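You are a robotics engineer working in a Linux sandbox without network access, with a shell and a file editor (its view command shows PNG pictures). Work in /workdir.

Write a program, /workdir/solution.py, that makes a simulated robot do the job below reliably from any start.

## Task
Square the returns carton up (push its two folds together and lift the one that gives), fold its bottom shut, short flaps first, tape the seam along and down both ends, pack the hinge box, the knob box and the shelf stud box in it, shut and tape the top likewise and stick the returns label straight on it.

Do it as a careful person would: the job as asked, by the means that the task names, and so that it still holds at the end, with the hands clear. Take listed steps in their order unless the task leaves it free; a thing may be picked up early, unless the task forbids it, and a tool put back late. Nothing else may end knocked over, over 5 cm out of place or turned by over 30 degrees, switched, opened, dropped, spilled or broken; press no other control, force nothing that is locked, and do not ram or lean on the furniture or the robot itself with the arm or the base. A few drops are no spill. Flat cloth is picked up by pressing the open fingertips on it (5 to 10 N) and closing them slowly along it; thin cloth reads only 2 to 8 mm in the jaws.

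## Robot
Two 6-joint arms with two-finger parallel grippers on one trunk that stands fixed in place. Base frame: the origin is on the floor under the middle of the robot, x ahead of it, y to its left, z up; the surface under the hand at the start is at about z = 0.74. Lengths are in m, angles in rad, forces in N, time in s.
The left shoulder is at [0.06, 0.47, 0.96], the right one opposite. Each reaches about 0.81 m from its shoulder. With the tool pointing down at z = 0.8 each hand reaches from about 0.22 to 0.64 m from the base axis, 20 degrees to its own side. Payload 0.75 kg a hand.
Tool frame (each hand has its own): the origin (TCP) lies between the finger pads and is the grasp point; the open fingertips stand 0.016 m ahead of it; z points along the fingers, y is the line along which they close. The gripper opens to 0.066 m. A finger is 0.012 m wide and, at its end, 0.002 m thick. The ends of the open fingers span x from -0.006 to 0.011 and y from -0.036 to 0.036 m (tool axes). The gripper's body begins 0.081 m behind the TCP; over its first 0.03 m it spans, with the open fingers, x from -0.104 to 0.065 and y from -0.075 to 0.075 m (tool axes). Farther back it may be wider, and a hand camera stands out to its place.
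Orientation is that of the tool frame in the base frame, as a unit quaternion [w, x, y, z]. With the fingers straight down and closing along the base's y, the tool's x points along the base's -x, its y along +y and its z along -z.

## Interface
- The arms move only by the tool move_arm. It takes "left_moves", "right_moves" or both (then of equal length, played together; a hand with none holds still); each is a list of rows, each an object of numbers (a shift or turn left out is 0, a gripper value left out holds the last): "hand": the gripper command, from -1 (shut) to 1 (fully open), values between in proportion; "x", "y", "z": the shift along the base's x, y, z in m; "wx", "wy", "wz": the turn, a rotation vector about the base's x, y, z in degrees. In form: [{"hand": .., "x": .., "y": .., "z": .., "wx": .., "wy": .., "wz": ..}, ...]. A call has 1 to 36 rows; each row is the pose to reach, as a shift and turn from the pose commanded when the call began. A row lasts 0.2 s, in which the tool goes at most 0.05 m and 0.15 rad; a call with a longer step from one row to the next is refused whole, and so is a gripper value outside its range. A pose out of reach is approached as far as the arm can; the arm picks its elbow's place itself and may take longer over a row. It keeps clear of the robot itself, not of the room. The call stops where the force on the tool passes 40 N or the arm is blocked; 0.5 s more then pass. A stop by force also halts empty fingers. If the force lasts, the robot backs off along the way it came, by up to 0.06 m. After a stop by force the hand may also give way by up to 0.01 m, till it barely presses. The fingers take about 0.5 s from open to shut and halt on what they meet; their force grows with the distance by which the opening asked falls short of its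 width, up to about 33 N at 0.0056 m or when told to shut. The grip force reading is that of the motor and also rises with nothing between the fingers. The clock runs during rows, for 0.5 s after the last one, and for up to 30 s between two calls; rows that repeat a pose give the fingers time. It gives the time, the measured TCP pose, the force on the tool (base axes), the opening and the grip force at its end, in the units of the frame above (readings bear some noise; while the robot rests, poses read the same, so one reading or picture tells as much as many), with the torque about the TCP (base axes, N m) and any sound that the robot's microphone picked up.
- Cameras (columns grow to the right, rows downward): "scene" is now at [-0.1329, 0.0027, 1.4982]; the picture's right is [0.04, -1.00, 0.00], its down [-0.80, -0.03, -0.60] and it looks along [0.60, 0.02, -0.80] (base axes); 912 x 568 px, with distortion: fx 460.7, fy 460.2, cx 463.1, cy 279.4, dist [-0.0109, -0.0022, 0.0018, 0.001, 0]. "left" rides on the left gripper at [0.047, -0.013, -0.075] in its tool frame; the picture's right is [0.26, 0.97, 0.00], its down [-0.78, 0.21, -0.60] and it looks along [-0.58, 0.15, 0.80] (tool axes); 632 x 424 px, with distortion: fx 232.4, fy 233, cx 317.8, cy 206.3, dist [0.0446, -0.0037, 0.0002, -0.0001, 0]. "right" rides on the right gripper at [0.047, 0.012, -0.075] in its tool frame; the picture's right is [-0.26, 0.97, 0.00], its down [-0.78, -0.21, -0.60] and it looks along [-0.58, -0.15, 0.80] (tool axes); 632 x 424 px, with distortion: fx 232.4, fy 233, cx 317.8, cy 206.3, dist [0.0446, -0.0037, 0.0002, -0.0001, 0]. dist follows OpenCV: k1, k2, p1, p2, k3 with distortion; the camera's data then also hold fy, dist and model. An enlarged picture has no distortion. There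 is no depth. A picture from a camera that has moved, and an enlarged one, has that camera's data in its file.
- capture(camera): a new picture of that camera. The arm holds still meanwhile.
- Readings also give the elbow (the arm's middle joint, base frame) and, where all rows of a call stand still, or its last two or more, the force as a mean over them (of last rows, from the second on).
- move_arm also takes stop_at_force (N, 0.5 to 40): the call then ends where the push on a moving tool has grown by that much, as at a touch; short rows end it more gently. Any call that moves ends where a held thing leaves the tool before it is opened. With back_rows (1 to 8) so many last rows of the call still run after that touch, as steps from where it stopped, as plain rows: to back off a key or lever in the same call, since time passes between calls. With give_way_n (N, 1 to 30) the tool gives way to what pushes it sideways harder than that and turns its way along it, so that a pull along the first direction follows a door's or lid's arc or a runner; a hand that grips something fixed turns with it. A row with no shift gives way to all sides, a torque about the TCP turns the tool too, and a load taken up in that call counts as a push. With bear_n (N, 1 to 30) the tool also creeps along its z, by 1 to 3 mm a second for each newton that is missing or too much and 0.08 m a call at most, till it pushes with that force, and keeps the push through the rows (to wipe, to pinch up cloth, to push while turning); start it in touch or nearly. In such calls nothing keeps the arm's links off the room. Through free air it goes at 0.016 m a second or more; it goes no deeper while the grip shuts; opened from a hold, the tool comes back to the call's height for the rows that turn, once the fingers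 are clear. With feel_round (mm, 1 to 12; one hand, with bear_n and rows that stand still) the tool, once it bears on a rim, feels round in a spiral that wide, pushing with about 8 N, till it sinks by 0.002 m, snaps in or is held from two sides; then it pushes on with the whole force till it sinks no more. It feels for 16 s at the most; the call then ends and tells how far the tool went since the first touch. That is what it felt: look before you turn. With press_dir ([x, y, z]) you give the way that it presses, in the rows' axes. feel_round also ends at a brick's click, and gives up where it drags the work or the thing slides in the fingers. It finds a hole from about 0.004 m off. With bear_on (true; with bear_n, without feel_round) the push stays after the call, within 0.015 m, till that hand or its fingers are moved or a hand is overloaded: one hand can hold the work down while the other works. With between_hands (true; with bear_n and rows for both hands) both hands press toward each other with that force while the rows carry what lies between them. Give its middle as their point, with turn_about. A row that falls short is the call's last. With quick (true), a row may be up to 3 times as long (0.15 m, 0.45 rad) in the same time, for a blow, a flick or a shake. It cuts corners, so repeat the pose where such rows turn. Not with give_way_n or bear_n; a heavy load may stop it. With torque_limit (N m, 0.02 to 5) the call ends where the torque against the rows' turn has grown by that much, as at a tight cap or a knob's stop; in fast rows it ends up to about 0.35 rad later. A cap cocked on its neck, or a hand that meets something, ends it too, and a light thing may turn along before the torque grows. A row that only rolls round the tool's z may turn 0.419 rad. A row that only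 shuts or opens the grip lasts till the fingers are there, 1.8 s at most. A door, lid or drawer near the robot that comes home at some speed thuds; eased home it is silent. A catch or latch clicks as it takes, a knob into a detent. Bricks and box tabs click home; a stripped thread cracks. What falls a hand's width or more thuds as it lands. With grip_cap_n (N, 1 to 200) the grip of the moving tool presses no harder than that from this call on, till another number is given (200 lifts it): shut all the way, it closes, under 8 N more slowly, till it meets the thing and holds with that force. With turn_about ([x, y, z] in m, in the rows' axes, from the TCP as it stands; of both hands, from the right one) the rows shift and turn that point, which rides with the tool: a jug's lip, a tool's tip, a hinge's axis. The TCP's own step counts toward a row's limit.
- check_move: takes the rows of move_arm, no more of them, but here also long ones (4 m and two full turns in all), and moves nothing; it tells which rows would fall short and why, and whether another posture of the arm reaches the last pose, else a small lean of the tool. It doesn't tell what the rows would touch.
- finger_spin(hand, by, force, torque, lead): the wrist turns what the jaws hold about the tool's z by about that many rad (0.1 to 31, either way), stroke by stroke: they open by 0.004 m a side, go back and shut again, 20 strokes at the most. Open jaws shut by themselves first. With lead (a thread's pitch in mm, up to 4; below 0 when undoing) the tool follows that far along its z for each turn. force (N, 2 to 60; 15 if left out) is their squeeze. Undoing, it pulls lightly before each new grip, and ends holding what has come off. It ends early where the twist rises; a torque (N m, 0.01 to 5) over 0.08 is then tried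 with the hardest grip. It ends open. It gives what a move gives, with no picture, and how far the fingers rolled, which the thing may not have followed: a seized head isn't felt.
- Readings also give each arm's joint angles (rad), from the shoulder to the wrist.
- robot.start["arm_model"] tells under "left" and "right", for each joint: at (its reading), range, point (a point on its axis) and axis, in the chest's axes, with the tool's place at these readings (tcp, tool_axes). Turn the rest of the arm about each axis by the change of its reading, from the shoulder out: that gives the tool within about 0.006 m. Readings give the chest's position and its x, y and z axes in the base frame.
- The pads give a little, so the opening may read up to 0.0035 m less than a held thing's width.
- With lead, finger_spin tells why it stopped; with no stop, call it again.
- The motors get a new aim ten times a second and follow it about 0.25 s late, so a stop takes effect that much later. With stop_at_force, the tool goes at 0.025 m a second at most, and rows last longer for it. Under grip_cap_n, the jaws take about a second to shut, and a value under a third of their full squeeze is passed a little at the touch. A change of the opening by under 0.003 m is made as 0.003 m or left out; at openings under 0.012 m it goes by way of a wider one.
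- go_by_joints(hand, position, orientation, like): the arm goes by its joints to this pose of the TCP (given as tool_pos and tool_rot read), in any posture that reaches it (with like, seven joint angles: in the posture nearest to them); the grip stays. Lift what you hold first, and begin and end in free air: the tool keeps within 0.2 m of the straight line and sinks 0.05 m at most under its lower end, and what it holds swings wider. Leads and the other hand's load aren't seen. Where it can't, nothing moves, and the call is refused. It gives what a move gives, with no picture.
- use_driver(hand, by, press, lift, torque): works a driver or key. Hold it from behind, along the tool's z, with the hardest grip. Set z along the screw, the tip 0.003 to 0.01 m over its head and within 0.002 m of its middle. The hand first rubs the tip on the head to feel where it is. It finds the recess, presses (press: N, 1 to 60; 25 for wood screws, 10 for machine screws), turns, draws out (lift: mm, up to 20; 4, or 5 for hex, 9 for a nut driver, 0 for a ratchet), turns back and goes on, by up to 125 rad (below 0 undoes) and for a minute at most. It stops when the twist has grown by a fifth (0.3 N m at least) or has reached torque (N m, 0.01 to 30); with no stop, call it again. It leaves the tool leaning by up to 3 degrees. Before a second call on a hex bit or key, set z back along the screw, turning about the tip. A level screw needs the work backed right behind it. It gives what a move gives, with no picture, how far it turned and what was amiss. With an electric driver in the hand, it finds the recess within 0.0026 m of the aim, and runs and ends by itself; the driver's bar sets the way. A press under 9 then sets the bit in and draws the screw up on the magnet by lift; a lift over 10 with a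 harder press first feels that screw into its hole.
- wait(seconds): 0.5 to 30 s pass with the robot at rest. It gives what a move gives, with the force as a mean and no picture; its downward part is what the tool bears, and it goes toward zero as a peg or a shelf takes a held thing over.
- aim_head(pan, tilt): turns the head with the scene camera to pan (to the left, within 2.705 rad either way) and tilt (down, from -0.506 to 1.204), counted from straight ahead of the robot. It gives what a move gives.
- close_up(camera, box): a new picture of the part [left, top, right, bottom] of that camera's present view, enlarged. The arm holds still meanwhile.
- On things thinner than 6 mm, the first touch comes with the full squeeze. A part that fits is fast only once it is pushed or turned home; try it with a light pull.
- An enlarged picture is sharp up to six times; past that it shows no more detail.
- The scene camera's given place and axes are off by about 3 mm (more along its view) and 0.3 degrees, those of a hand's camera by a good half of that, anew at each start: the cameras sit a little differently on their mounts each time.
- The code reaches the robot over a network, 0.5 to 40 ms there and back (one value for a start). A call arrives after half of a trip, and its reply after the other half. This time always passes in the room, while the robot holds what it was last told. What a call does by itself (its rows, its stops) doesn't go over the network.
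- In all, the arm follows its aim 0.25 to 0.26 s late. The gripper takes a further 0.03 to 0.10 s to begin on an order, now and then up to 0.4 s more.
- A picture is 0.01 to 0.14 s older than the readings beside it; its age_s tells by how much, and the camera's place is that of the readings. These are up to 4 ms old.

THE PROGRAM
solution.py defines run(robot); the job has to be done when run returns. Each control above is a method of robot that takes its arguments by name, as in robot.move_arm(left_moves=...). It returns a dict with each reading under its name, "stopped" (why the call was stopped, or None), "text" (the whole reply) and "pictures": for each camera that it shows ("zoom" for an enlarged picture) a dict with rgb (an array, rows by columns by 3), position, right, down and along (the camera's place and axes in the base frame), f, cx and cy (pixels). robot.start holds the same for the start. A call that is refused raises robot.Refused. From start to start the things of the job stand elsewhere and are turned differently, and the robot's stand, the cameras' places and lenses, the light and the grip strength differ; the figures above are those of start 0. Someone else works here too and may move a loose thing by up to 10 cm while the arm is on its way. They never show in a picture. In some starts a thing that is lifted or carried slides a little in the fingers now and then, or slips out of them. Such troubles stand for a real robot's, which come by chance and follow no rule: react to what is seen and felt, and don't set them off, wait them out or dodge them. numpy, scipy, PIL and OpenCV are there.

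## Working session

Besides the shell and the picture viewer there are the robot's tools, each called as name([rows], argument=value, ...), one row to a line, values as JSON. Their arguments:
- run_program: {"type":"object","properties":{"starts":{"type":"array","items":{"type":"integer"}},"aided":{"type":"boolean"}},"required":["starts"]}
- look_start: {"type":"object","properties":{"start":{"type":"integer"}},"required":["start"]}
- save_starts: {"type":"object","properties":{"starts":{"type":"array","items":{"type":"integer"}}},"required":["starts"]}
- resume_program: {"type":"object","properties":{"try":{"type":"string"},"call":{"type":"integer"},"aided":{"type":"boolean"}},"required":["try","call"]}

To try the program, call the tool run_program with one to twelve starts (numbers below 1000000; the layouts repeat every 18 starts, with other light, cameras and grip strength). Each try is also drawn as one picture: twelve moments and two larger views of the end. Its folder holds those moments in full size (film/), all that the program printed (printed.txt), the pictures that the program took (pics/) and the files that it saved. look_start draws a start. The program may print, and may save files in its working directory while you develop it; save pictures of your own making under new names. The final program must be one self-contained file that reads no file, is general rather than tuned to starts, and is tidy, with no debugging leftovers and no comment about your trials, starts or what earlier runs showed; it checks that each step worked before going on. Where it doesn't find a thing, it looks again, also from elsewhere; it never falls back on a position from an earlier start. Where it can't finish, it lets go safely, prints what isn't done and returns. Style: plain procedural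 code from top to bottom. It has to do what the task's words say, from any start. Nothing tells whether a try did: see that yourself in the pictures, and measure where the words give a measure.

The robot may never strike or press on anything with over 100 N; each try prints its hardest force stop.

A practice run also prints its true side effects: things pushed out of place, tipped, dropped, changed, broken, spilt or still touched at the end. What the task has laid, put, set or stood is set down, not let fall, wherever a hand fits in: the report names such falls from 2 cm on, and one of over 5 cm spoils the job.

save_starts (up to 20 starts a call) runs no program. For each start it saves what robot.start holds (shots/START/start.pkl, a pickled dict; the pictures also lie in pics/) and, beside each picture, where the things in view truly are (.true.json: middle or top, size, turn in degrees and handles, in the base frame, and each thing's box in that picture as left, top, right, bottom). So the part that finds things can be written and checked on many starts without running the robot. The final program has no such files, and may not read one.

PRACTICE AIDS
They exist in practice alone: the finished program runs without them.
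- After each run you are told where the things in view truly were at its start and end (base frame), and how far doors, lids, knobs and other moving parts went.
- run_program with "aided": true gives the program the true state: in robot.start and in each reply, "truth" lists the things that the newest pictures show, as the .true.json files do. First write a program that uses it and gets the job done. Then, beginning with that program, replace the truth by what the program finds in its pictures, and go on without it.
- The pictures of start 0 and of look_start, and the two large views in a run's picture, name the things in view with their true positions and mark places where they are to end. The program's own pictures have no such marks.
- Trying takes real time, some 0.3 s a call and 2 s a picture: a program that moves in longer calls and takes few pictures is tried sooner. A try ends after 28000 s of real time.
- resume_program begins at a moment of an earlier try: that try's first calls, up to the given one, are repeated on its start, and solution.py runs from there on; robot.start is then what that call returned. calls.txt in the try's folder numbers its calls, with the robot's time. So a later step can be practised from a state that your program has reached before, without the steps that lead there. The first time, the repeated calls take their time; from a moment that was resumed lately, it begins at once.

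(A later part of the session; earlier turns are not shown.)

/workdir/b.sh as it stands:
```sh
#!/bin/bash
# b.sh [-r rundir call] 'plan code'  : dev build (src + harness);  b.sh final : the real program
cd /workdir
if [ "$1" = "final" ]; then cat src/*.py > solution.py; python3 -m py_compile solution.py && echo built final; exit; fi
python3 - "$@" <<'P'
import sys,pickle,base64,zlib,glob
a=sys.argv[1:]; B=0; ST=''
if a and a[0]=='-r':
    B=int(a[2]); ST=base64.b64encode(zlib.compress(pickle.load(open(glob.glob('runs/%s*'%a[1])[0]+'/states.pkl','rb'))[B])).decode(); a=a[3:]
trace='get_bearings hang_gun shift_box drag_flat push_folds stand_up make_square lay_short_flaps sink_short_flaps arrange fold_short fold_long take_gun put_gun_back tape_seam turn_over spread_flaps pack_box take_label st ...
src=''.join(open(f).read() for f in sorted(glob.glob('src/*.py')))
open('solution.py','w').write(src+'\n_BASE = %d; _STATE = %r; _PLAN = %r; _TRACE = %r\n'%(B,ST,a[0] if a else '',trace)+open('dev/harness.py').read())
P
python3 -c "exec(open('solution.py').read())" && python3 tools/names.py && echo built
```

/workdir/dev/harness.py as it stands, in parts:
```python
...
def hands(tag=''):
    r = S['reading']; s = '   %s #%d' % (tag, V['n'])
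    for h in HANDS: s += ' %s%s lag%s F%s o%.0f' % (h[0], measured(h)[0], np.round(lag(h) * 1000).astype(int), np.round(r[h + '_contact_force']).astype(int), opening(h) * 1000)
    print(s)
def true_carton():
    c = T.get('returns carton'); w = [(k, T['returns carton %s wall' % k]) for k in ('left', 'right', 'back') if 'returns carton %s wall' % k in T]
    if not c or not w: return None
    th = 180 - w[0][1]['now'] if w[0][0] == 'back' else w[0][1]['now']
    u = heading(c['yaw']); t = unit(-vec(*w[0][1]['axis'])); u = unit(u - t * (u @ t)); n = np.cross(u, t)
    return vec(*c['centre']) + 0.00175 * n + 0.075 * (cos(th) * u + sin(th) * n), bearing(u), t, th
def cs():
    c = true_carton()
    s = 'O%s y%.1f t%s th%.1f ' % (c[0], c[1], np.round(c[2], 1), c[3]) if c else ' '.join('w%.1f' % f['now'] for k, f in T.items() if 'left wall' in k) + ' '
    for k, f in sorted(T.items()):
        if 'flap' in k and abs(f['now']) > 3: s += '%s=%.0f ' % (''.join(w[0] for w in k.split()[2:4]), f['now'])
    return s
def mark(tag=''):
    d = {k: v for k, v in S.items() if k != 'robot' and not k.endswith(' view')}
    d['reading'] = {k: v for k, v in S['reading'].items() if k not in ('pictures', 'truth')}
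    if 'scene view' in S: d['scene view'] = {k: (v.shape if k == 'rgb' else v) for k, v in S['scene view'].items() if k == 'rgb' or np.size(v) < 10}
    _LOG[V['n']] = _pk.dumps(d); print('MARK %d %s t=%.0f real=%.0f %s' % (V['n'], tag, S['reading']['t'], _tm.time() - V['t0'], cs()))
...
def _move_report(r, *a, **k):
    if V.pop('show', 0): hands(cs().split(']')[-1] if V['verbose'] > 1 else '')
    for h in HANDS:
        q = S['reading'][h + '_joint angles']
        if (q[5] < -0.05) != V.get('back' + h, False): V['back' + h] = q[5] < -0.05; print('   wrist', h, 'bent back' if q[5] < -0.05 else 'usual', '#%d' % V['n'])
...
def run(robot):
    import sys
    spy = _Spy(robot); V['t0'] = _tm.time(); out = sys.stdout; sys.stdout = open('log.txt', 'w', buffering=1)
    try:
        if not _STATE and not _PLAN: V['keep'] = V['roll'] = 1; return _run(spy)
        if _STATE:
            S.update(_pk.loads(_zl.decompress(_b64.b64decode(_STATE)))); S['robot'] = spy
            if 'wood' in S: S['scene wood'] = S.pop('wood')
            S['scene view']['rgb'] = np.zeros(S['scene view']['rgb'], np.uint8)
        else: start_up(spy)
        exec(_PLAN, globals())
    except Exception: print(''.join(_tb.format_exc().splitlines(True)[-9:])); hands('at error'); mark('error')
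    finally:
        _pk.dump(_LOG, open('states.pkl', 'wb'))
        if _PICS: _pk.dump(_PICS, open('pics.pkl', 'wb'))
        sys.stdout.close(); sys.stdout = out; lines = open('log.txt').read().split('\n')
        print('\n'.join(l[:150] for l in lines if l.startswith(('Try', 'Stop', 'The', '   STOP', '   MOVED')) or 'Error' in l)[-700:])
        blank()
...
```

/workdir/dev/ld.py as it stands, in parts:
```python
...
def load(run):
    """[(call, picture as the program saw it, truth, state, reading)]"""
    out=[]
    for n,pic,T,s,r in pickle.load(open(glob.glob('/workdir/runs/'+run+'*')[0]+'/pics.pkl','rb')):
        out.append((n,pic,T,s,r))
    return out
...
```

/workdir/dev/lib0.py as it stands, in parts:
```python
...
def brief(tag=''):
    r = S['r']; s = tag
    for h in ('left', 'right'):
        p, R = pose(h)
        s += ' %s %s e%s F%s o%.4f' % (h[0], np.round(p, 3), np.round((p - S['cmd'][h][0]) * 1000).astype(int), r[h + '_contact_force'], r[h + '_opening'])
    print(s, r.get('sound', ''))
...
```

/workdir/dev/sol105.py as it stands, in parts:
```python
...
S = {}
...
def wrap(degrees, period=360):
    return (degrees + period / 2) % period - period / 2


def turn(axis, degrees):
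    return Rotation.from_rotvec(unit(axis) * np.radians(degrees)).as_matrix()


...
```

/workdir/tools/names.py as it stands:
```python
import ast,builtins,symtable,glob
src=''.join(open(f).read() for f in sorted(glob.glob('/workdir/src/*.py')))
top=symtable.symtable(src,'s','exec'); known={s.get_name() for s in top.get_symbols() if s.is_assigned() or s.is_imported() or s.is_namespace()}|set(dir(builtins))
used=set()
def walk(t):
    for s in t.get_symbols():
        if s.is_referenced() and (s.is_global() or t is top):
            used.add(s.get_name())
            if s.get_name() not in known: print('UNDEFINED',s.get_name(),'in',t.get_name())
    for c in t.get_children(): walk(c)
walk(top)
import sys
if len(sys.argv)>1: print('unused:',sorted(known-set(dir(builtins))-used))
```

```bash
cd /workdir && cat src/f_boxes.py src/h_tape.py src/i_tape.py src/j_pack.py src/k_label.py
```

```text
# --------------------------------------------------------------- the boxe


def box_grasp(hand, name, centre, yaw, blocks, leans=(16,)):
    """The margin, heading and lean of the best grasp on a box."""
    options = [(heading(yaw + back), lean) for lean in leans for back in (0, 180)]
    grip = jaws(BOXES[name][2] + 0.02)
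    room, best = easiest(hand, [[on_box(centre, way, lean, above, grip) for above in (0, 0.06)]
                                for way, lean in options], blocks)
    return (room, *options[best])


def take_box(hand, name, way, lean):
    """Picks a box up, aiming by the hand's own camera."""
    centre, yaw = S[name]
    _, length, width, height = BOXES[name]
    grip_width = jaws(width + 0.02)
    travel(**{hand: on_box(centre, way, lean, 0.06, 1)})
    for above in (0.04, None):
        found = find_box(look(hand), name)
        require(found and np.linalg.norm(found[0] - centre) < 0.035, 'the %s is not under the hand' % name)
        centre, way = found[0], heading(bearing(way) + wrap(found[1] - bearing(way), 180))
        if above:
            move(**{hand: on_box(centre, way, lean, above, 1)})
            settle([hand])
    move(**{hand: [on_box(centre, way, lean, above, grip_width) for above in (0.035, 0)]}, speed=0.08)
    require(lag(hand)[2] > -0.016, 'a finger has landed on the ' + name)
    settle([hand])
    grip([hand], -1, 15)
    require(0.022 < opening(hand) < 0.06, 'the fingers have missed the ' + name)
    p, R, _ = measured(hand)
    S['load'][hand] = (cuboid(centre, turn(Z, bearing(way)), vec(length, width, height)) - p) @ R
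    S['busy'][hand], S['taken at'] = name, aim(hand)
    del S['blocks'][name]
    require(move(**{hand: raised(hand, aim(hand), 0.05)}, speed=0.12), 'the %s has slipped' % name)


def set_down(hand, pose):
    """Lowers the held box from just above the pose until it stands, and opens the fingers a little."""
    name = S['busy'][hand]
    move(**{hand: shifted(pose, Z * 0.018)}, speed=0.1)
    settle([hand])
    require(opening(hand) > 0.022 and press([hand], -Z, 0.006), 'the %s has slipped' % name)
    require(measured(hand)[0][2] < pose[0][2] + 0.016, 'the %s has landed on something' % name)
    grip([hand], jaws(opening(hand) + 0.012))
    S['busy'][hand], S['load'][hand] = None, ()


def put_box_back(hand):
    travel(**{hand: shifted(S['taken at'], Z * 0.05)}, exact=False)
    set_down(hand, S['taken at'])


def out_of_the_way(name, centre, yaw):
    """Whether a box may stay: clear of the work, and in the left hand's reach for packing."""
    blocks = obstacles(name, 'carton') + [block(*S['packing place'], 0.24, 0.3, 0.92)]
    return (distance(S['work room'], [box_block(name, centre, yaw)]).min() > 0.015
            and box_grasp('left', name, centre, yaw, blocks)[0] > 0.006)


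def parking_place(hand, name, lean):
    """Where to put a box, as (middle, heading): out of the way if this hand can do that, else within the left's reach."""
    spots = np.array([(x, y, 0) for x in np.arange(S['near edge'] + 0.06, 0.6, 0.02)
                      for y in np.arange(-0.16, S['left edge'] - 0.06, 0.02)])
    blocks, best = obstacles(name), (0, None)
    room = S['work room'][S['work room'][:, 2] < TABLE + 0.06]
    beside = np.min(np.linalg.norm(spots[:, None, :2] - room[:, :2], axis=2), axis=1) - 0.06
    for yaw in range(-150, 181, 30):
        way = heading(yaw)
        later = [ease('left', [on_box(0 * Z, s * way, 16, above, 1) for above in (0, 0.06)], blocks, spots) for s in (1, -1)]
        margins = np.min([ease(hand, [on_box(0 * Z, way, lean, above, 1) for above in (0, 0.06)], blocks, spots),
                          np.max(later, axis=0), clearance(np.array(footprint(yaw, 0.06, 0.05)), blocks, spots)], axis=0)
        scores = (np.where(margins > 0.004, 1 + np.minimum(margins, 0.025) + np.minimum(beside, 0.03), 0)
                  - 0.02 * np.linalg.norm(spots - S[name][0] * FLAT, axis=1))
        best = max(best, (scores.max(), (spots[scores.argmax()], way)), key=lambda found: found[0])
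    return best[1]


def drag_box(name):
    """Slides a box that no hand can grasp to where one can, with a fingertip on its top."""
    centre, yaw = S[name]
    top, blocks = at_height(centre, TABLE + BOXES[name][3]), obstacles(name)
    body = footprint(yaw, BOXES[name][1] / 2, BOXES[name][2] / 2) + centre * FLAT
    for by in (heading(a) * far for far in (0.03, 0.05, 0.08, 0.11) for a in range(180, 540, 30)):
        if (clearance(body, blocks, np.outer((0.4, 0.7, 1), by)).min() > 0.003 and centre[0] + by[0] > S['near edge'] + 0.03
                and max(box_grasp(hand, name, centre + by, yaw, blocks, (16, 35, 50))[0] for hand in HANDS) > 0.012):
            for hand, lean in ((hand, lean) for lean in (20, 40, 60) for hand in HANDS):
                way = [dragging(hand, top + shift, lean) for shift in (Z * 0.03, 0 * Z, by)]
                if ease(hand, way, blocks)[0] > 0.003:
                    travel(**{hand: way[0]})
                    require(press([hand], -Z, 0.009), 'the fingertip has missed the ' + name)
                    nudge([hand], by, speed=0.04)
                    nudge([hand], Z * 0.04)
                    return hand
    raise RuntimeError('no hand can get at the ' + name)


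def shift_box(name):
    """Moves a box one step toward a place where it may stay."""
    centre, yaw = see_box(name)
    for hand in HANDS:
        room, way, lean = box_grasp(hand, name, centre, yaw, obstacles(name), (16, 35, 50))
        place = room > 0.004 and parking_place(hand, name, lean)
        if place:
            take_box(hand, name, way, lean)
            travel(**{hand: on_box(*place, lean, 0.05, None)}, exact=False)
            set_down(hand, on_box(*place, lean, 0, None))
            S[name] = at_height(place[0], centre[2]), bearing(place[1])
            S['blocks'][name] = [box_block(name, *S[name])]
            move(**{hand: raised(hand, aim(hand), 0.06)})
            break
    else:
        hand = drag_box(name)
    stand_clear([hand])
    see_box(name)


def clear_boxes():
    """Moves the boxes that are in the way or hard to reach, those first that are easiest to take."""
    for _ in range(8):
        names = [name for name in BOXES if not out_of_the_way(name, *S[name])]
        if not names:
            return
        persist(shift_box, max(names, key=lambda name: box_grasp('left', name, *S[name], obstacles(name), (16, 35, 50))[0]))


# ---------------------------------------------------------------- the tape

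def gun_way(gun):
    """The way of rolling this gun upright that suits the right arm."""
    ways = [rolling_up(gun, swerve) for swerve in (-30, -45, -15, -60, 0)]
    return ways[easiest('right', ways, obstacles('gun'))[1]]


def carry_gun(poses, **options):
    require(move(right=poses, **options) and opening('right') > 0.01, 'the tape gun has slipped or caught')


def grip_gun(gun, pose):
    """Grips the handle of the lying gun in a pose, once the hand's camera has shown that the gun is still there."""
    travel(right=gripping(shifted(pose, Z * 0.07), 0.6))
    found = find_gun(look('right'))
    require(not found or same_lie(found, gun, 0.02, 9), 'the tape gun has been moved')
    move(right=shifted(gripping(pose, 0.6), Z * 0.032), speed=0.1)
    settle(['right'])
    move(right=gripping(pose, 0.6), speed=0.05)
    require(not S['stopped'] and lag('right')[2] > -0.018, 'a finger has landed on the tape gun')
    settle(['right'])
    grip(['right'], -1)
    require(0.011 < opening('right') < 0.024, 'the fingers have missed the handle of the tape gun')
    del S['blocks']['gun']


def same_lie(a, b, shift, turned):
    """Whether the gun lies on the same side in both places, and no more than this shifted and turned."""
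    return a[3] == b[3] and np.hypot(a[0] - b[0], a[1] - b[1]) < shift and abs(wrap(a[2] - b[2])) < turned


def hang_gun(goal):
    """Lifts the gun by the end of its handle, so that it swings down, and lays it at goal, on either side."""
    gun = see_gun()
    ways = [hanging(gun, (goal[0], goal[1], goal[2] + askew, goal[3]), side, lean)
            for askew in (0, 16, -16) for lean in (0, 20, -20) for side in (1, -1)]
    room, best = easiest('right', ways, obstacles('gun'))
    require(room > -0.005, 'the tape gun lies out of reach')
    way = ways[best]
    grip_gun(gun, way[0])
    S['busy']['right'] = 'hanging gun'
    carry_gun(way[1:3], speed=0.1)
    S['load']['right'] = (drum(-Z * 0.17, 0.07, 0.26) @ way[2][1])
    travel(right=way[3])
    for pose in way[4:]:
        carry_gun(pose, speed=0.07)
        require(lag('right')[2] > -0.02, 'the tape gun does not lie down')
    grip(['right'], 0.6)
    S['busy']['right'], S['load']['right'] = None, ()
    nudge(['right'], Z * 0.08)
    stand_clear(['right'])
    return see_gun()


def fetch_gun():
    """Brings the gun back to its place after a fall. Where somebody else has moved it, that is its place."""
    before, gun = S['tape gun'], see_gun()
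    if 'gun home' not in S or not S['gun astray'] and not same_lie(before, gun, 0.02, 9):
        S['gun home'] = gun
    for _ in range(3):
        if not same_lie(gun, S['gun home'], 0.03, 24):
            S['gun astray'] = True
            gun = hang_gun(S['gun home'])
    require(gun[3] == S['gun home'][3], 'the tape gun does not turn over')
    S['gun astray'] = False
    return gun


def take_gun():
    gun, S['gun in hand'] = fetch_gun(), GUN_AS_TAKEN
    way = gun_way(gun)
    grip_gun(gun, way[0])
    S['busy']['right'], S['load']['right'], S['gun astray'] = 'tape gun', gun_load(), True
    carry_gun(way[1:], spin=24)


def put_gun_back():
    S['gun in hand'] = GUN_AS_TAKEN
    way = gun_way(S['gun home'])
    travel(right=way[-1])
    carry_gun([shifted(pose, Z * 0.002) for pose in way[-2::-1]], speed=0.08, spin=24)
    grip(['right'], 0.4)
    S['busy']['right'], S['load']['right'] = None, ()
    nudge(['right'], Z * 0.08)
    stand_clear(['right'])
    fetch_gun()


def roller_point():
    p, R, _ = measured('right')
    return p + R @ roller_in_hand()


def sight_gun(touching=False):
    """Measures from the head how the gun hangs in the hand; with the roller on the lid its distance is known too."""
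    p, R, _ = measured('right')
    offset, in_hand = gun_in_hand()
    picture = look_close(p + R @ offset, 0.36)
    found = find_hanging_gun(picture, p + R @ offset, R @ in_hand)
    require(found, 'the tape gun is not in the hand')
    middle, hangs = found
    if touching:
        roller = middle + hangs @ ROLLER
        middle = middle + on_level(picture, project(picture, roller), lid(S['carton'][0])[2] + 0.012) - roller
    S['gun in hand'] = R.T @ (middle - p), R.T @ hangs
    S['load']['right'] = gun_load()


def hover(along, above):
    carry_gun(taping(*S['carton'], along, above), speed=0.1)
    settle(['right'])


def feel_lid():
    """Brings the roller over the seam and lets it touch the lid, to learn where it really is."""
    travel(right=taping(*S['carton'], 0.07, 0.055))
    sight_gun()
    hover(0.07, 0.035)
    require(press(['right'], -Z, 0.01), 'the roller has not met the lid')
    sight_gun(touching=True)
    hover(0.07, 0.04)


def roll_tape(way, spots):
    """Rolls the roller, pressed on along way, through spots (along the seam, over the lid) and steers it as it goes."""
    O, yaw = S['carton']
    u, n = heading(yaw), heading(yaw + 90)
    path, depth = np.cross(way, n), lag('right') @ way
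    for along, above in spots:
        for _ in range(20):
            miss = lid(O) + u * along + Z * above - roller_point()
            lacking = depth - lag('right') @ way
            if abs(miss @ path) < 0.004 and abs(miss @ n) < 0.007 and lacking < 0.003:
                break
            if miss @ way < -0.03 or max(abs(lag('right') @ n), abs(lag('right') @ path - path[2] * GUN_SAG)) > 0.055:
                return
            carry_gun(aim('right', way * np.clip(lacking, -0.004, 0.008) + n * 0.6 * (miss @ n)
                          + path * np.clip(miss @ path, -0.012, 0.012)), speed=0.05)


def tape_wall():
    """Presses the roller on the far wall just under its edge, as hard as the grip can bear, and rolls it down."""
    O, yaw = S['carton']
    u, n = heading(yaw), heading(yaw + 90)
    carry_gun(taping(O, yaw, 0.1, 0.05), speed=0.1)
    sight_gun()
    carry_gun([taping(O, yaw, 0.145, above, 105) for above in (0.04, -0.002)], speed=0.1)
    settle(['right'])
    for down, push, steps in ((0.012, 0.012, 6), (0.036, 0.003, 8)):
        for _ in range(steps):
            miss = lid(O) - Z * down - roller_point()
            hard = S['reading']['right_ft_torque'] @ n < -0.7
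            if hard if down < 0.02 else miss[2] > -0.004:
                break
            carry_gun(aim('right', -u * push * (not hard) + n * 0.6 * (miss @ n) + Z * np.clip(0.7 * miss[2], -0.012, 0.004)),
                      speed=0.05)
    carry_gun([taping(O, yaw, *spot) for spot in ((0.15, -0.036, 105), (0.15, 0.06, 95), (0.08, 0.08, 95))], speed=0.1)


def tape_top(first, last):
    hover(first, 0.033)
    require(press(['right'], -Z, 0.015), 'the roller has not met the lid')
    roll_tape(-Z, [(first, 0.012), (last, 0.012)])
    carry_gun(aim('right', Z * 0.075 + heading(S['carton'][1]) * 0.03), speed=0.1)


def tape_gaps():
    """Looks at the seam: the places along its top that lack tape, and whether the near wall has its tape."""
    O, yaw = see_standing()
    return find_tape(look_close(lid(O), 0.26), O, yaw)


def tape_half(gaps, wall):
    """Tapes the gaps in the far half of the seam and, if asked, the far wall, while the left hand holds the carton."""
    nudge(['left'], -Z * max(0.018 + lag('left')[2], 0), speed=0.05)
    take_gun()
    for _ in range(3):
        if gaps:
            feel_lid()
            tape_top(max(gaps) + 0.002, min(gaps) - 0.018)
            O, yaw = S['carton']
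            carry_gun(shifted(taping(O, yaw, 0.1, 0.07), -heading(yaw + 90) * 0.08))
            gaps = [along for along in tape_gaps()[0] if along > 0]
    if wall:
        if S['gun in hand'] is GUN_AS_TAKEN:
            feel_lid()
        tape_wall()
    put_gun_back()
    require(len(gaps) < 3, 'the tape does not take')


def hold_carton():
    approach(left=holding_seam(*see_standing(), 0.025))
    require(press(['left'], -Z, 0.018), 'the left hand has missed the carton')
    S['busy']['left'] = 'seam'


def tape_seam():
    """Tapes the far half, turns the carton end for end and goes on so, until both ends have been seen taped."""
    far_wall, gaps = False, [0.011, 0.099]
    for _ in range(8):
        if gaps or not far_wall:
            if not S['busy']['left']:
                persist(hold_carton)
            persist(tape_half, gaps, not far_wall, hands=['right'])
            let_go(['left'])
        stand_clear()
        gaps, near_wall = tape_gaps()
        if far_wall and near_wall and not gaps:
            return
        arrange(to_tape(S['carton'][0][2]), SEAM_YAWS, -180)
        far_wall, gaps = near_wall, [-along for along in gaps if along < 0]
    raise RuntimeError('the tape has gaps')


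# ---------------------------------------------------------------- packing

def turn_over():
    """Lifts the carton between the hands, rolls it upright and sets it down where it is to be packed."""
    goal, goal_yaw, _ = choose(to_pack, SEAM_YAWS, S['carton'][0], obstacles('carton'))
    O, yaw = arrange(to_lift, [goal_yaw])
    goal = goal + TOP
    approach(*rolling_over(O, yaw, 180, 0.03, -15))
    require(move_both([rolling_over(O, yaw, 180, -0.014, -15)], speed=0.04), 'the hands have caught on the carton')
    way = flipping(O, goal, yaw, -0.014)
    require(move_both(way[1:-1], speed=0.08, spin=29) and move_both(way[-1:], speed=0.04), 'the carton has caught on something')
    move_both([rolling_over(goal + Z * 0.008, yaw, 0, 0.03, 27), rolling_over(goal + Z * 0.16, yaw, 0, 0.05, 40)], speed=0.08)
    S['carton'], S['flaps'] = (goal, yaw), (0, 0)


def pack_box(name, along, above):
    centre, yaw = see_box(name)
    _, way, lean = box_grasp('left', name, centre, yaw, obstacles(name))
    take_box('left', name, way, lean)
    O, yaw = see_standing()
    travel(left=in_carton(O, yaw, 0, 0.125))
    move(left=[in_carton(O, yaw, 0, 0.05 + above / 2), in_carton(O, yaw, along, 0.05 + above / 2)], speed=0.08)
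    set_down('left', in_carton(O, yaw, along, above))
    move(left=[in_carton(O, yaw, along, 0.06), in_carton(O, yaw, 0, 0.13)], speed=0.12)


# --------------------------------------------------------------- the label

def take_label():
    """Pinches the label's free end, peels it off its feeder and brings it over the carton."""
    label = see_label()
    options = [(pitch, swerve) for swerve in (0, -20, 20) for pitch in (25, 35, 45)]
    ways = [[at_feeder(label, along + S['label depth'], above, *option) for along, above in (
        (-0.025, 0.008), (0.016, -0.002), (-0.004, 0.028), (-0.034, 0.1))] for option in options]
    best = easiest('left', ways, obstacles('feeder'))[1]
    way = ways[best]
    travel(left=way[0])
    require(np.linalg.norm(see_label()[0] - label[0]) < 0.012, 'the label feeder has been moved')
    move(left=way[1], speed=0.05)
    settle(['left'])
    grip(['left'], -1)
    if opening('left') > 0.004:
        S['label depth'] -= 0.005
        move(left=[aim('left', grip=0.4)] * 4 + [way[0]], speed=0.05)
        raise RuntimeError('the fingers have caught the feeder')
    S['busy']['left'], S['load']['left'] = 'label', [vec(x, 0, z) for x in (-0.04, 0.04) for z in (0.02, 0.1)]
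    move(left=[gripping(pose, -1) for pose in way[2:]], speed=0.05)
    O, yaw = S['carton']
    travel(left=holding_label(label_spot(O, yaw) - heading(yaw) * 0.055 + Z * 0.085, yaw + options[best][1], 20, -1))
    left_behind = find_label(look_close(label[0], 0.3))
    if left_behind and np.linalg.norm(left_behind[0] - label[0]) < 0.04:
        S['label depth'] += 0.004
        raise RuntimeError('the fingers have missed the label')


def stick_label():
    """Holds the label over the lid, aligns it by sight, sticks its far end down, lets go and smooths it on."""
    O, yaw = S['carton']
    u, n, spot = heading(yaw), heading(yaw + 90), label_spot(O, yaw)
    for _ in range(2):
        p, R, _ = aim('left')
        found = find_held_label(look_close(measured('left')[0] + u * 0.05, 0.24), measured('left')[0], yaw)
        require(found, 'the label is not in the hand')
        end, aslant = found[0], turn(Z, yaw - found[1])
        move(left=(at_height(spot - u * LABEL_LONG / 2, end[2]) + aslant @ (p - end), aslant @ R, None), speed=0.08)
    nudge(['left'], -Z * 0.074, speed=0.05)
    travel(right=dabbing(spot + u * 0.04 + Z * 0.03, yaw))
    require(press(['right'], -Z, 0.012), 'the fingertip has missed the label')
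    grip(['left'], -0.6)
    p, R, _ = aim('left')
    move(left=[(p + (Z * 0.003 - u * 0.014) * k, turn(n, 5 * k) @ R, None) for k in (1, 2, 3)], speed=0.04)
    S['busy']['left'], S['load']['left'] = None, ()
    nudge(['left'], Z * 0.06, speed=0.06)
    stand_clear(['left'])
    for along in (0.02, 0, -0.02, -0.043):
        nudge(['right'], Z * 0.035)
        move(right=dabbing(spot + u * along + Z * 0.022, yaw))
        press(['right'], -Z, 0.012)
    nudge(['right'], Z * 0.06)
    stand_clear(['right'])
```

```bash
cd /workdir && cat src/e_find.py; grep -n "^def \|^[A-Z_, ]* = " src/b_vision.py | cut -c1-170
```

```text
# ---------------------------------------------------------- keeping track

def face(pan, tilt=0.9):
    if S.get('gaze') != (pan, tilt):
        call('aim_head', pan=pan, tilt=tilt)
        S['gaze'] = pan, tilt
    return look()


def search(what, finder):
    """Looks for a thing from the head; if need be with the empty hands out of the way and from other angles."""
    found = finder(face(-0.1))
    if found:
        return found
    stand_clear([hand for hand in HANDS if not S['busy'][hand]])
    for gaze in ((-0.1, 0.95), (-0.5, 0.9), (0.3, 0.9), (-0.1, 0.7)):
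        found = finder(face(*gaze))
        if found:
            face(-0.1)
            return found
    raise RuntimeError('I cannot find ' + what)


def see(what, finder, place):
    """Finds a thing in an enlarged view of where it was, else by a search."""
    if what in S:
        found = finder(look_close(place(S[what]), 0.3))
        if found and np.linalg.norm(place(found) - place(S[what])) < 0.06:
            S[what] = found
            return found
    found = search('the ' + what, finder)
    S[what] = finder(look_close(place(found), 0.3)) or found
    return S[what]


def box_block(name, centre, yaw):
    return block(centre, yaw, *BOXES[name][1:3], TABLE + BOXES[name][3])


def see_box(name):
    """Finds a box from the head or, where something hides it, with the left hand's camera."""
    try:
        see(name, lambda picture: find_box(picture, name), lambda found: found[0])
    except RuntimeError:
        S[name] = peer_for_box(name)
    S['blocks'][name] = [box_block(name, *S[name])]
    return S[name]


def peer_for_box(name):
    last = [S[name][0]] if name in S else []
    for spot in last + [vec(x, y, 0) for y in (0.3, 0.1, -0.1) for x in (0.3, 0.5)]:
        way = unit((spot - shoulder('left')) * FLAT)
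        pose = raised('left', tip_at(at_height(spot, 0.96) - way * 0.06, leaning(way, 10), 1), 0.01)
        if ease('left', [pose], obstacles())[0] > 0:
            travel(left=pose, exact=False)
            found = find_box(look('left'), name)
            if found:
                return found
    raise RuntimeError('I cannot find the ' + name)


def see_label():
    centre, yaw = see('label', find_label, lambda found: found[0])
    S['blocks']['feeder'] = [block(centre + heading(yaw) * 0.026, yaw, 0.12, 0.118, LABEL_HEIGHT),
                             block(centre, yaw, LABEL_LONG, LABEL_WIDE, LABEL_HEIGHT)]
    return centre, yaw


def see_gun():
    found = see('tape gun', find_gun, lambda found: lying_gun(*found)[0])
    middle, R = lying_gun(*found)
    S['blocks']['gun'] = [block(middle + R @ spot, found[2], length, width, TABLE + 0.058) for spot, length, width in (
        (ROLL, 0.1, 0.1), (vec(-0.09, -0.0175, 0), 0.13, 0.024), (vec(0.11, -0.035, 0), 0.09, 0.06))]
    return found


def note_carton(O, yaw, shape):
    """Notes where the carton is; shape holds the corners of its panels for a carton over the origin along x."""
    size = np.ptp(shape, axis=(0, 1))
    S['carton'], S['carton shape'] = (O, yaw), shape
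    S['blocks']['carton'] = [block(O, yaw, size[0], size[1], shape[..., 2].max() + 0.004)]


def see_carton(parts, z, rest=(), steps=(), stiffness=0.0):
    """Finds the carton by a model of it; gives the model's values after x, y and yaw."""
    O, yaw = S['carton']

    def finder(picture):
        values, match = find_carton(picture, parts, (O[0], O[1], yaw, *rest), (0.01, 0.01, 4, *steps), stiffness)
        return match > 0.82 and list(values)

    x, y, yaw, *rest = finder(look_close(at_height(O, z + 0.03), 0.46)) or search('the carton', finder)
    note_carton(vec(x, y, z), yaw, parts(0, 0, 0, *rest))
    return rest


def approach(left=None, right=None):
    """Brings the hands up to the carton as it was last seen, and makes sure that it has not been moved meanwhile."""
    travel(left, right)
    (O, yaw), shape = S['carton'], S['carton shape']
    (x, y, now), match = find_carton(look_close(O + Z * 0.03, 0.46), lambda x, y, yaw: shape @ turn(Z, yaw).T + (x, y, 0),
                                     (O[0], O[1], yaw), (0.01, 0.01, 4))
    if match > 0.82 and (np.hypot(x - O[0], y - O[1]) > 0.016 or abs(now - yaw) > 8):
        note_carton(vec(x, y, O[2]), now, shape)
        raise RuntimeError('the carton has been moved')


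def see_flat():
    see_carton(lambda x, y, yaw: lying_panels(x, y, yaw, 2), TABLE)
    return S['carton']


def see_tube(skew):
    """Finds the carton on its feet with all flaps open; gives the angle between its walls and its short flaps' bends."""
    skew, *flaps = see_carton(lambda *values: standing_panels(BOTTOM_UP, *values), BOTTOM_UP, (skew, 0, 0, 0, 0),
                              (8, 10, 10, 10, 10), vec(0, 0, 0, 0, 1, 1, 1, 1) * 0.001)
    return skew, flaps[2:]


def see_standing():
    """Finds the squared carton, whose upper flaps stand about as noted (long ones, short ones)."""
    z, (long, short) = S['carton'][0][2], S['flaps']
    if min(long, short) >= 90:
        see_carton(lambda x, y, yaw: standing_panels(z, x, y, yaw, 90, 90, 90, 90, 90), z)
    else:
        see_carton(lambda x, y, yaw, *flaps: standing_panels(z, x, y, yaw, 90, *flaps), z, (long, long, short, short),
                   (10, 10, 10, 10), vec(0, 0, 0, 1, 1, 1, 1) * 0.001)
    return S['carton']


def survey():
    stand_clear()
    S['near edge'], S['left edge'], S['blocks']['leaflet'] = search('the table', find_table)
    see_label()
    see_gun()
    for name in BOXES:
        see_box(name)
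    card = search('the carton', lambda picture: patches(morph(picture['card'], cv2.MORPH_OPEN, 3), 1))[0]
    S['carton'] = on_level(S['scene view'], middle_of(card), TABLE), -90
    see_flat()
    see_flat()


def adopt(offsets):
    S['eye offsets'] = offsets[:6]
    for hand, (azimuth, upper, elbow, *wrist) in zip(HANDS, offsets[6:].reshape(2, 6)):
        S['joint offsets'][hand] = vec(azimuth, upper, upper + elbow, *wrist)


def calibrate():
    """Shows the fingertips to the head in many poses, and finds from that how its camera and the joints are off."""
    adopt(np.zeros(18))
    sightings = []
    for stance in ((0.38, 0.4, -70, 10, 0), (0.36, 0.34, 30, 10, 0), (0.36, 0.36, -120, 35, 0), (0.46, 0.3, -130, 20, -60),
                   (0.46, 0.16, -100, 35, 0), (0.42, 0.1, -120, 40, -45), (0.42, 0.1, -90, 60, 0), (0.36, 0.1, -90, 65, 80),
                   (0.4, 0.1, -60, 45, 45), (0.36, 0.1, -90, 15, 0)):
        poses = {hand: showing(hand, *stance) for hand in HANDS if ease(hand, [showing(hand, *stance)], obstacles())[0] > 0.01}
        if poses:
            travel(**poses, exact=False)
        for hand in poses:
            picture = look_close(as_read(hand)[0], 0.2)
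            for side in (1, -1):
                pixel = find_fingertip(picture, as_read(hand), side)
                if pixel is not None:
                    camera = {key: picture[key] for key in ('position', 'right', 'down', 'along', 'f', 'cx', 'cy')}
                    sightings.append((hand, as_read(hand), side, camera, pixel))
    require(min(sum(seen[0] == hand for seen in sightings) for hand in HANDS) > 4, 'I cannot see my fingertips')
    usual = np.r_[0.003, 0.003, 0.007, np.radians([0.3, 0.3, 0.3] + [0.4, 0.4, 0.4, 2, 2, 3] * 2)]

    def misfit(shares):
        adopt(shares * usual)
        misses = []
        for hand, pose, side, camera, pixel in sightings:
            p, R, _ = offset(hand, pose)
            miss = (project(true_view(camera, 'scene'), p + R @ (FINGERTIP * (1, side, 1))) - pixel) / camera['f'] / 0.002
            misses.append(miss / np.sqrt(1 + np.linalg.norm(miss) / 2))
        return np.concatenate(misses + [shares])

    adopt(least_squares(misfit, np.zeros(18), max_nfev=15).x * usual)


def get_bearings():
    persist(survey)
    persist(calibrate)
    persist(survey)
    plan_work()
5:BOXES = {'hinge box': ('green', 0.1, 0.052, 0.038), 'knob box': ('yellow', 0.08, 0.045, 0.038),
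8:PACKING = (('hinge box', 0.028, 0), ('knob box', -0.034, 0), ('shelf stud box', 0.003, 0.038))
9:LABEL_LONG, LABEL_WIDE, LABEL_HEIGHT = 0.114, 0.076, TABLE + 0.075
12:HALF_LONG, HALF_WIDE, FLAP = 0.1135, 0.0785, 0.075
13:BOTTOM_UP, UPRIGHT = TABLE + 0.126, TABLE + 0.052
16:ROLLER, ROLL, GUN_GRIP = vec(0.1415, -0.0505, 0), vec(0.036, 0.0085, 0), vec(-0.046, -0.0175, 0)
17:GUN_END, GUN_HALF, GUN_SAG = vec(-0.13, -0.0175, 0), 0.029, 0.015
18:GUN_AS_TAKEN = vec(-0.044, 0.0175, -0.007), np.diag([-1.0, 1, -1])
19:NOSE = ROLLER + vec(0, -0.01, -GUN_HALF)
22:def cuboid(centre, R, size):
26:def drum(centre, radius, length):
30:def gun_parts():
36:def panels(middle, u, e, t, flaps, far_flaps):
54:def lying_panels(x, y, yaw, skew):
61:def standing_panels(z, x, y, yaw, skew, *flaps):
67:def project(picture, points):
78:def on_level(picture, pixel, z):
85:def sample(picture, layer, points):
90:def log_colour(picture):
94:def wood_colour(picture, points):
103:def sort_colours(picture, wood):
116:def view_axes(picture):
120:def shifted_view(picture, position, R):
124:def true_view(picture, camera):
133:def look(camera='scene'):
143:def look_close(point, size):
157:def morph(mask, operation, size):
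161:def patches(mask, most=4):
168:def hull(mask):
173:def middle_of(mask):
177:def find_fingertip(picture, pose, side):
194:def draw(picture, parts):
202:def fit(picture, layers, guesses, steps, stiffness=0.0):
231:def on_table(point):
235:def find_cuboid(picture, candidates, hidden, size, z):
247:def box_masks(picture, name):
253:def find_box(picture, name):
258:def label_masks(picture):
265:def find_label(picture):
270:def find_held_label(picture, pinch, yaw):
285:def lying_gun(x, y, yaw, face):
290:def find_gun(picture):
313:def find_hanging_gun(picture, middle, R):
332:def find_tape(picture, O, yaw):
345:def find_table(picture):
371:def find_carton(picture, parts, guess, steps, stiffness=0.0):
```

```bash
cd /workdir && python3 - <<'P'
import re
s=open('b.sh').read()
s=s.replace("""a=sys.argv[1:]; B=0; ST=''
if a and a[0]=='-r':
    B=int(a[2]); ST=base64.b64encode(zlib.compress(pickle.load(open(glob.glob('runs/%s*'%a[1])[0]+'/states.pkl','rb'))[B])).decode(); a=a[3:]
""","""a=sys.argv[1:]; B=0; ST=[]
while a and a[0]=='-r':
    st=pickle.load(open(glob.glob('runs/%s*'%a[1])[0]+'/states.pkl','rb'))[int(a[2])]; r=pickle.loads(st)['reading']
    ST.append((int(a[2]),[float(v) for v in list(r['left_tool_pos'])+list(r['right_tool_pos'])+[r['t']/1000]],base64.b64encode(zlib.compress(st)).decode())); a=a[3:]
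""")
open('b.sh','w').write(s)
s=open('dev/harness.py').read()
s=s.replace("""            S.update(_pk.loads(_zl.decompress(_b64.b64decode(_STATE)))); S['robot'] = spy
""","""            r = robot.start; key = np.r_[r['left_tool_pos'], r['right_tool_pos'], r['t'] / 1000]
            V['n'], key0, state = min(_STATE, key=lambda s: np.linalg.norm(key - s[1])); V['base'] = V['n']
            if np.linalg.norm(key - key0) > 0.006: print('   REPLAY DIFFERS', np.round(key - key0, 3))
            S.update(_pk.loads(_zl.decompress(_b64.b64decode(state)))); S['robot'] = spy
""")
s=s.replace("""hands(cs().split(']')[-1] if V['verbose'] > 1 else '')""","""hands(brief() if V['verbose'] > 1 else '')""")
s=s.replace("def mark(tag=''):","""def brief():
    c = true_carton(); O, yaw = S['carton']
    return ('C%s %.0f' % (np.round((c[0] - O) @ turn(Z, yaw) * 1000).astype(int), wrap(c[1] - yaw, 180)) if c else '') + cs().split(']')[-1]
def mark(tag=''):""")
s=s.replace("l.startswith(('Try', 'Stop', 'The', '   STOP', '   MOVED'))","l.startswith(('Try', 'Stop', 'The', '   STOP', '   MOVED', '   REPLAY'))")
open('dev/harness.py','w').write(s)
P
sed -n '/MARK 249/,$p' runs/105_start5/log.txt | grep -v '^    #' | cut -c1-170 | sed -n '1,60p'
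```

```text
MARK 249 arrange t=365 real=387 O[ 0.413 -0.06   0.866] y-21.0 t[-0. -0. -1.] th87.4 lb=91 rb=92 
   carton #250 [ 0.418 -0.055] -19.9 [-1. -1. 88. 89.] m0.94 err [6. 4.] 1.1  th87.4 lb=91 rb=92 
   raised flap True  th92.4 bb=86 fb=33 lb=93 rb=92 
Trying again, because a long flap has sprung up
   carton #274 [ 0.419 -0.042] -13.3 [35. 50. 87. 82.] m0.90   
   choose to_turn [ 0.43 -0.03] 0 29
   choose to_shut [ 0.43 -0.04] -20 25
   carton #280 [ 0.421 -0.038] -15.0 [33. 49. 86. 87.] m0.91 err [-1.  4.] 1.0  th90.6 bb=48 fb=30 lb=91 rb=92 
   carton #285 [ 0.424 -0.037] -17.7 [33. 50. 88. 89.] m0.90 err [0. 4.] 0.3  th89.6 bb=48 fb=30 lb=91 rb=92 
MARK 285 arrange t=410 real=433 O[ 0.424 -0.04   0.866] y-18.0 t[-0. -0. -1.] th89.6 bb=48 fb=30 lb=91 rb=92 
   carton #286 [ 0.425 -0.036] -17.7 [33. 50. 89. 91.] m0.90 err [1. 4.] 0.3  th89.6 bb=48 fb=30 lb=91 rb=92 
   raised flap False  th88.3 bb=80 fb=90 lb=92 rb=92 
   carton #304 [ 0.434 -0.026] -13.8 [] m0.91 err [1. 4.] 1.2  th88.3 bb=80 fb=90 lb=92 rb=92 
MARK 304 fold_long t=428 real=453 O[ 0.433 -0.03   0.866] y-15.0 t[-0. -0. -1.] th88.3 bb=80 fb=90 lb=92 rb=92 
   gun [ 0.521 -0.556] 37 no truth 1
   gun by hand [ 0.522 -0.558] 37 err [2. 6.] 0.2
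MARK 315 take_gun t=445 real=475 O[ 0.433 -0.03   0.866] y-15.0 t[-0. -0. -1.] th88.3 bb=80 fb=90 lb=92 rb=92 
   sight #319 roller [-0.  7. -1.] turn [-0.  0. -2.]
   sight #332 roller [ 1.  7. -1.] turn [-0.  0. -3.]
   rolled #356 roller [-4. -1. -2.] lag [ -6.   3. -14.] F[6. 3. 8.] o23
   carton #359 [ 0.435 -0.026] -14.2 [] m0.91 err [2. 5.] 0.8  th88.3 bb=80 fb=90 lb=94 rb=92 
   tape #360 .#......## near wall False
   sight #364 roller [ -1.   9. -10.] turn [-0. -2. -4.]
   sight #373 roller [ -4.  12. -11.] turn [-0. -3. -4.]
   rolled #392 roller [-4. -2.  7.] lag [-6.  8.  4.] F[6. 3. 1.] o22
   carton #395 [ 0.435 -0.026] -13.9 [] m0.92 err [2. 4.] 1.1  th88.3 bb=86 fb=90 lb=94 rb=92 
   tape #396 .#..###### near wall False
   sight #398 roller [ -7.  22. -11.] turn [-0. -3. -7.]
   wall done
   gun [ 0.525 -0.548] 37 no truth 1
MARK 421 put_gun_back t=545 real=627 O[ 0.43  -0.018  0.866] y-11.0 t[-0. -0. -1.] th88.3 bb=86 fb=90 lb=94 rb=92 
   carton #427 [ 0.431 -0.015] -9.8 [] m0.93   
   tape #428 ....###### near wall False
   carton #429 [ 0.43  -0.015] -10.0 [] m0.93   
   choose to_turn [ 0.43 -0.01] 0 30
   choose to_tape [ 0.43 -0.04] -20 25
   carton #435 [ 0.435 -0.009] -46.8 [] m0.93 err [-0.  4.] -0.8  th88.2 bb=86 fb=90 lb=94 rb=92 
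   carton #441 [ 0.446 -0.021] -133.7 [] m0.95 err [-1.  7.] -0.7  th88.2 bb=86 fb=90 lb=93 rb=92 
Trying again, because the carton has been moved
   carton #456 [ 0.462 -0.046] -191.1 [] m0.94 err [1. 6.] -0.1  th88.2 bb=86 fb=90 lb=93 rb=92 
   carton #462 [ 0.468 -0.05 ] -198.8 [] m0.96 err [2. 6.] 0.2  th88.2 bb=86 fb=90 lb=93 rb=92 
   carton #468 [ 0.468 -0.047] -196.7 [] m0.96 err [2. 6.] 0.3  th88.2 bb=86 fb=90 lb=93 rb=92 
   carton #474 [ 0.468 -0.05 ] -197.4 [] m0.96 err [2. 5.] 0.6  th88.2 bb=86 fb=90 lb=92 rb=92 
   carton #480 [ 0.471 -0.048] -196.4 [] m0.96 err [3. 5.] 0.6  th88.2 bb=86 fb=90 lb=92 rb=92 
   carton #486 [ 0.471 -0.046] -197.1 [] m0.96 err [3. 5.] 0.9  th88.2 bb=86 fb=90 lb=92 rb=92 
MARK 486 arrange t=634 real=712 O[ 0.468 -0.051  0.866] y162.0 t[-0. -0. -1.] th88.2 bb=86 fb=90 lb=92 rb=92 
   carton #487 [ 0.471 -0.046] -17.1 [] m0.96 err [3. 5.] 0.9  th88.2 bb=86 fb=90 lb=92 rb=92 
   gun [ 0.525 -0.548] 37 no truth 1
   gun by hand [ 0.527 -0.55 ] 37 err [3. 6.] 0.4
MARK 509 take_gun t=660 real=740 O[ 0.468 -0.051  0.866] y162.0 t[-0. -0. -1.] th88.2 bb=86 fb=90 lb=91 rb=92 
   sight #513 roller [3. 6. 7.] turn [-0.  2. -2.]
   sight #524 roller [ 3. -3.  6.] turn [-0.  2. -2.]
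   rolled #545 roller [16.  1. 10.] lag [-1.  4. -1.] F[4. 3. 5.] o22
   carton #548 [ 0.47  -0.048] -16.7 [] m0.88 err [2. 4.] 1.3  th88.2 bb=90 fb=90 lb=91 rb=92 
   tape #549 #.#.###### near wall False
   sight #551 roller [3. 4. 7.] turn [-0.  2. -4.]
   STOP #564 stopped in row 11 (right hand): the arm was blocked; the commanded pose is now the measured one
Trying again, because the tape gun has slipped or caught
   STOP #566 stopped in row 5 (right hand): the arm was blocked; the commanded pose is now the measured one
   gun [ 0.524 -0.554] 35 no truth 1
```

```bash
cd /workdir && sed -n '/MARK 315/,/MARK 421/p' runs/105_start5/log.txt | cut -c1-130 | sed 's/  */ /g'
```

```text
MARK 315 take_gun t=445 real=475 O[ 0.433 -0.03 0.866] y-15.0 t[-0. -0. -1.] th88.3 bb=80 fb=90 lb=92 rb=92 
 sight #319 roller [-0. 7. -1.] turn [-0. 0. -2.]
 #320 [71 -2 42] lag[-1 6 20] F[ 5 4 -3] M0.01 o21.7 TRUE [71. -3. 44.] t102 sw-0 C[-0. -5.] -1
 sight #332 roller [ 1. 7. -1.] turn [-0. 0. -3.]
 #333 [65 -1 36] lag[ 3 9 19] F[-5 -3 -5] M-0.01 o21.7 TRUE [63. -4. 38.] t105 sw-1 C[-1. -4.] -1
 #336 [102 0 34] lag[ 4 8 15] F[-6 -6 -5] M0.01 o21.7 TRUE [101. -1. 36.] t104 sw-0 C[-1. -4.] -1
 #345 [99 6 4] lag[ 7 -3 -10] F[5 4 8] M0.88 o22.0 TRUE [88. -6. 9.] t107 sw-1 C[ 0. -3.] -1
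 #346 [100 2 1] lag[ 8 -3 -11] F[3 3 6] M0.92 o22.4 TRUE [ 86. -12. 10.] t109 sw-1 C[-1. -4.] -1
 #347 [94 -3 0] lag[ 2 1 -12] F[5 3 8] M0.96 o22.7 TRUE [ 77. -16. 9.] t110 sw-1 C[-1. -4.] -1
 #348 [86 -5 0] lag[ -2 5 -13] F[6 3 8] M0.95 o22.7 TRUE [ 68. -17. 10.] t110 sw-1 C[-1. -4.] -1
 #349 [73 0 -2] lag[ -1 3 -12] F[5 3 8] M0.96 o22.7 TRUE [ 53. -21. 10.] t111 sw-3 C[-1. -4.] -1
 #350 [65 -1 -2] lag[ -5 3 -13] F[6 2 8] M0.87 o22.7 TRUE [ 45. -22. 10.] t111 sw-3 C[-1. -4.] -1
 #351 [52 0 -2] lag[ -4 3 -13] F[5 2 8] M0.87 o22.7 TRUE [ 33. -22. 10.] t111 sw-4 C[-1. -4.] -1
 #352 [40 -1 -2] lag[ -4 4 -14] F[4 3 8] M0.83 o22.7 TRUE [ 20. -23. 10.] t111 sw-4 C[-1. -4.] -1
 #353 [27 1 -3] lag[ -3 2 -13] F[6 3 8] M0.90 o22.7 TRUE [ 5. -24. 11.] t112 sw-4 C[-1. -4.] -1
 #354 [15 0 -3] lag[ -3 2 -14] F[6 2 7] M0.84 o22.7 TRUE [ -5. -22. 10.] t111 sw-4 C[-1. -4.] -1
 #355 [ 3 1 -2] lag[ -3 1 -14] F[6 3 8] M0.86 o22.7 TRUE [-17. -23. 10.] t111 sw-4 C[-1. -4.] -1
 #356 [-4 -1 -2] lag[ -6 3 -14] F[6 3 8] M0.69 o22.7 TRUE [-26. -20. 10.] t111 sw-3 C[-0. -5.] -1
 rolled #356 roller [-4. -1. -2.] lag [ -6. 3. -14.] F[6. 3. 8.] o23
 #357 [13 -5 45] lag[ 7 7 13] F[-4 -3 -5] M0.04 o21.7 TRUE [ 10. -19. 47.] t104 sw-4 C[-0. -5.] -1
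 #358 [104 -78 72] lag[ 1 6 14] F[-5 -4 -5] M-0.02 o21.7 TRUE [102. -91. 74.] t104 sw-4 C[-0. -5.] -1
 carton #359 [ 0.435 -0.026] -14.2 [] m0.91 err [2. 5.] 0.8 th88.3 bb=80 fb=90 lb=94 rb=92 
 tape #360 .#......## near wall False
 sight #364 roller [ -1. 9. -10.] turn [-0. -2. -4.]
 #365 [73 -3 38] lag[0 8 6] F[ 1 1 -2] M0.01 o21.7 TRUE [69. -7. 42.] t105 sw-2 C[-0. -5.] -1
 sight #373 roller [ -4. 12. -11.] turn [-0. -3. -4.]
 #374 [69 -3 19] lag[ 1 11 27] F[-1 -2 -7] M-0.04 o21.7 TRUE [62. -6. 28.] t107 sw-2 C[-1. -4.] -1
 #377 [58 5 41] lag[-3 5 27] F[ 6 6 -5] M0.04 o21.7 TRUE [52. 1. 48.] t104 sw-1 C[-1. -4.] -1
 #386 [47 -3 7] lag[ 1 6 10] F[ 5 5 -1] M0.31 o21.7 TRUE [41. -5. 14.] t105 sw1 C[-1. -4.] -1
 #387 [33 0 7] lag[2 5 4] F[4 4 1] M0.52 o21.7 TRUE [26. -4. 15.] t105 sw1 C[-1. -4.] -1
 #388 [22 0 7] lag[1 5 4] F[4 3 1] M0.48 o21.7 TRUE [15. -4. 14.] t105 sw1 C[-1. -4.] -1
 #389 [10 0 7] lag[1 6 4] F[4 4 1] M0.39 o21.7 TRUE [ 3. -4. 14.] t105 sw2 C[-1. -4.] -1
 #390 [-2 0 7] lag[1 6 4] F[4 4 1] M0.42 o21.7 TRUE [-8. -2. 14.] t105 sw2 C[-1. -4.] -1
 #391 [-3 -1 7] lag[-4 7 4] F[5 3 1] M0.35 o21.7 TRUE [-10. -2. 14.] t105 sw2 C[-1. -4.] -1
 #392 [-4 -2 7] lag[-6 8 4] F[6 3 1] M0.29 o21.7 TRUE [-11. -2. 14.] t105 sw2 C[-1. -4.] -1
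 rolled #392 roller [-4. -2. 7.] lag [-6. 8. 4.] F[6. 3. 1.] o22
 #393 [13 0 69] lag[ 6 7 17] F[-3 -4 -6] M-0.04 o21.7 TRUE [ 7. -5. 76.] t104 sw-1 C[-1. -4.] -1
 #394 [102 -85 81] lag[ 0 8 14] F[-6 -3 -5] M-0.04 o21.7 TRUE [ 99. -89. 88.] t103 sw0 C[-1. -4.] -1
 carton #395 [ 0.435 -0.026] -13.9 [] m0.92 err [2. 4.] 1.1 th88.3 bb=86 fb=90 lb=94 rb=92 
 tape #396 .#..###### near wall False
 #397 [99 -6 59] lag[ 3 10 16] F[-6 -5 -6] M-0.01 o21.7 TRUE [95. -9. 66.] t104 sw-0 C[-1. -4.] -1
 sight #398 roller [ -7. 22. -11.] turn [-0. -3. -7.]
 #399 [143 -2 14] lag[4 5 8] F[-1 0 -2] M0.00 o21.7 TRUE [131. -6. 28.] t111 sw-0 C[-1. -4.] -1
 #402 [138 -4 -21] lag[-2 12 32] F[10 6 -4] M-0.13 o21.7 TRUE [126. -7. -6.] t113 sw-2 C[-1. -4.] -1
 #403 [132 -4 -12] lag[-8 14 27] F[11 5 -3] M-0.30 o21.7 TRUE [120. -7. 2.] t113 sw-1 C[-1. -4.] -1
 #404 [130 -6 -11] lag[-18 19 26] F[12 5 -2] M-0.45 o21.7 TRUE [122. -7. 2.] t111 sw-0 C[-1. -4.] -1
 #405 [121 -3 -8] lag[-21 19 22] F[11 4 -2] M-0.34 o21.7 TRUE [118. -18. 4.] t110 sw2 C[-6. 5.] 3
 #406 [90 10 -6] lag[-2 8 17] F[ 8 5 -1] M0.27 o21.7 TRUE [ 84. -22. 11.] t113 sw-2 C[-6. 8.] 3
 #407 [78 4 -6] lag[-2 7 12] F[6 5 0] M0.30 o21.7 TRUE [ 73. -27. 10.] t113 sw-2 C[-6. 7.] 3
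 #408 [72 4 -7] lag[1 5 2] F[5 4 3] M0.65 o21.7 TRUE [ 65. -26. 9.] t114 sw-1 C[-6. 7.] 3
 #409 [ 69 3 -16] lag[ 1 4 -1] F[5 3 4] M0.83 o22.4 TRUE [ 50. -28. 10.] t118 sw-1 C[-6. 7.] 3
 #410 [ 65 1 -23] lag[ 2 4 -6] F[6 3 5] M1.01 o23.4 TRUE [ 39. -29. 9.] t122 sw-1 C[-6. 7.] 3
 #411 [ 62 -1 -31] lag[ 2 5 -8] F[6 3 6] M1.18 o24.5 TRUE [ 28. -32. 9.] t126 sw-1 C[-6. 7.] 3
 #412 [ 61 0 -34] lag[ 0 5 -8] F[6 3 6] M1.25 o24.8 TRUE [ 22. -29. 10.] t127 sw-0 C[-6. 7.] 3
 #413 [85 1 69] lag[-2 7 28] F[ 7 5 -2] M-0.01 o21.7 TRUE [ 79. -10. 76.] t102 sw1 C[-6. 7.] 3
 wall done
 #417 [ 337 -412 -142] lag[5 0 5] F[4 0 0] M0.11 o21.7 TRUE [ 326. -437. -156.] t2 sw48 C[-6. 7.] 3
 gun [ 0.525 -0.548] 37 no truth 1
MARK 421 put_gun_back t=545 real=627 O[ 0.43 -0.018 0.866] y-11.0 t[-0. -0. -1.] th88.3 bb=86 fb=90 lb=94 rb=92 
```

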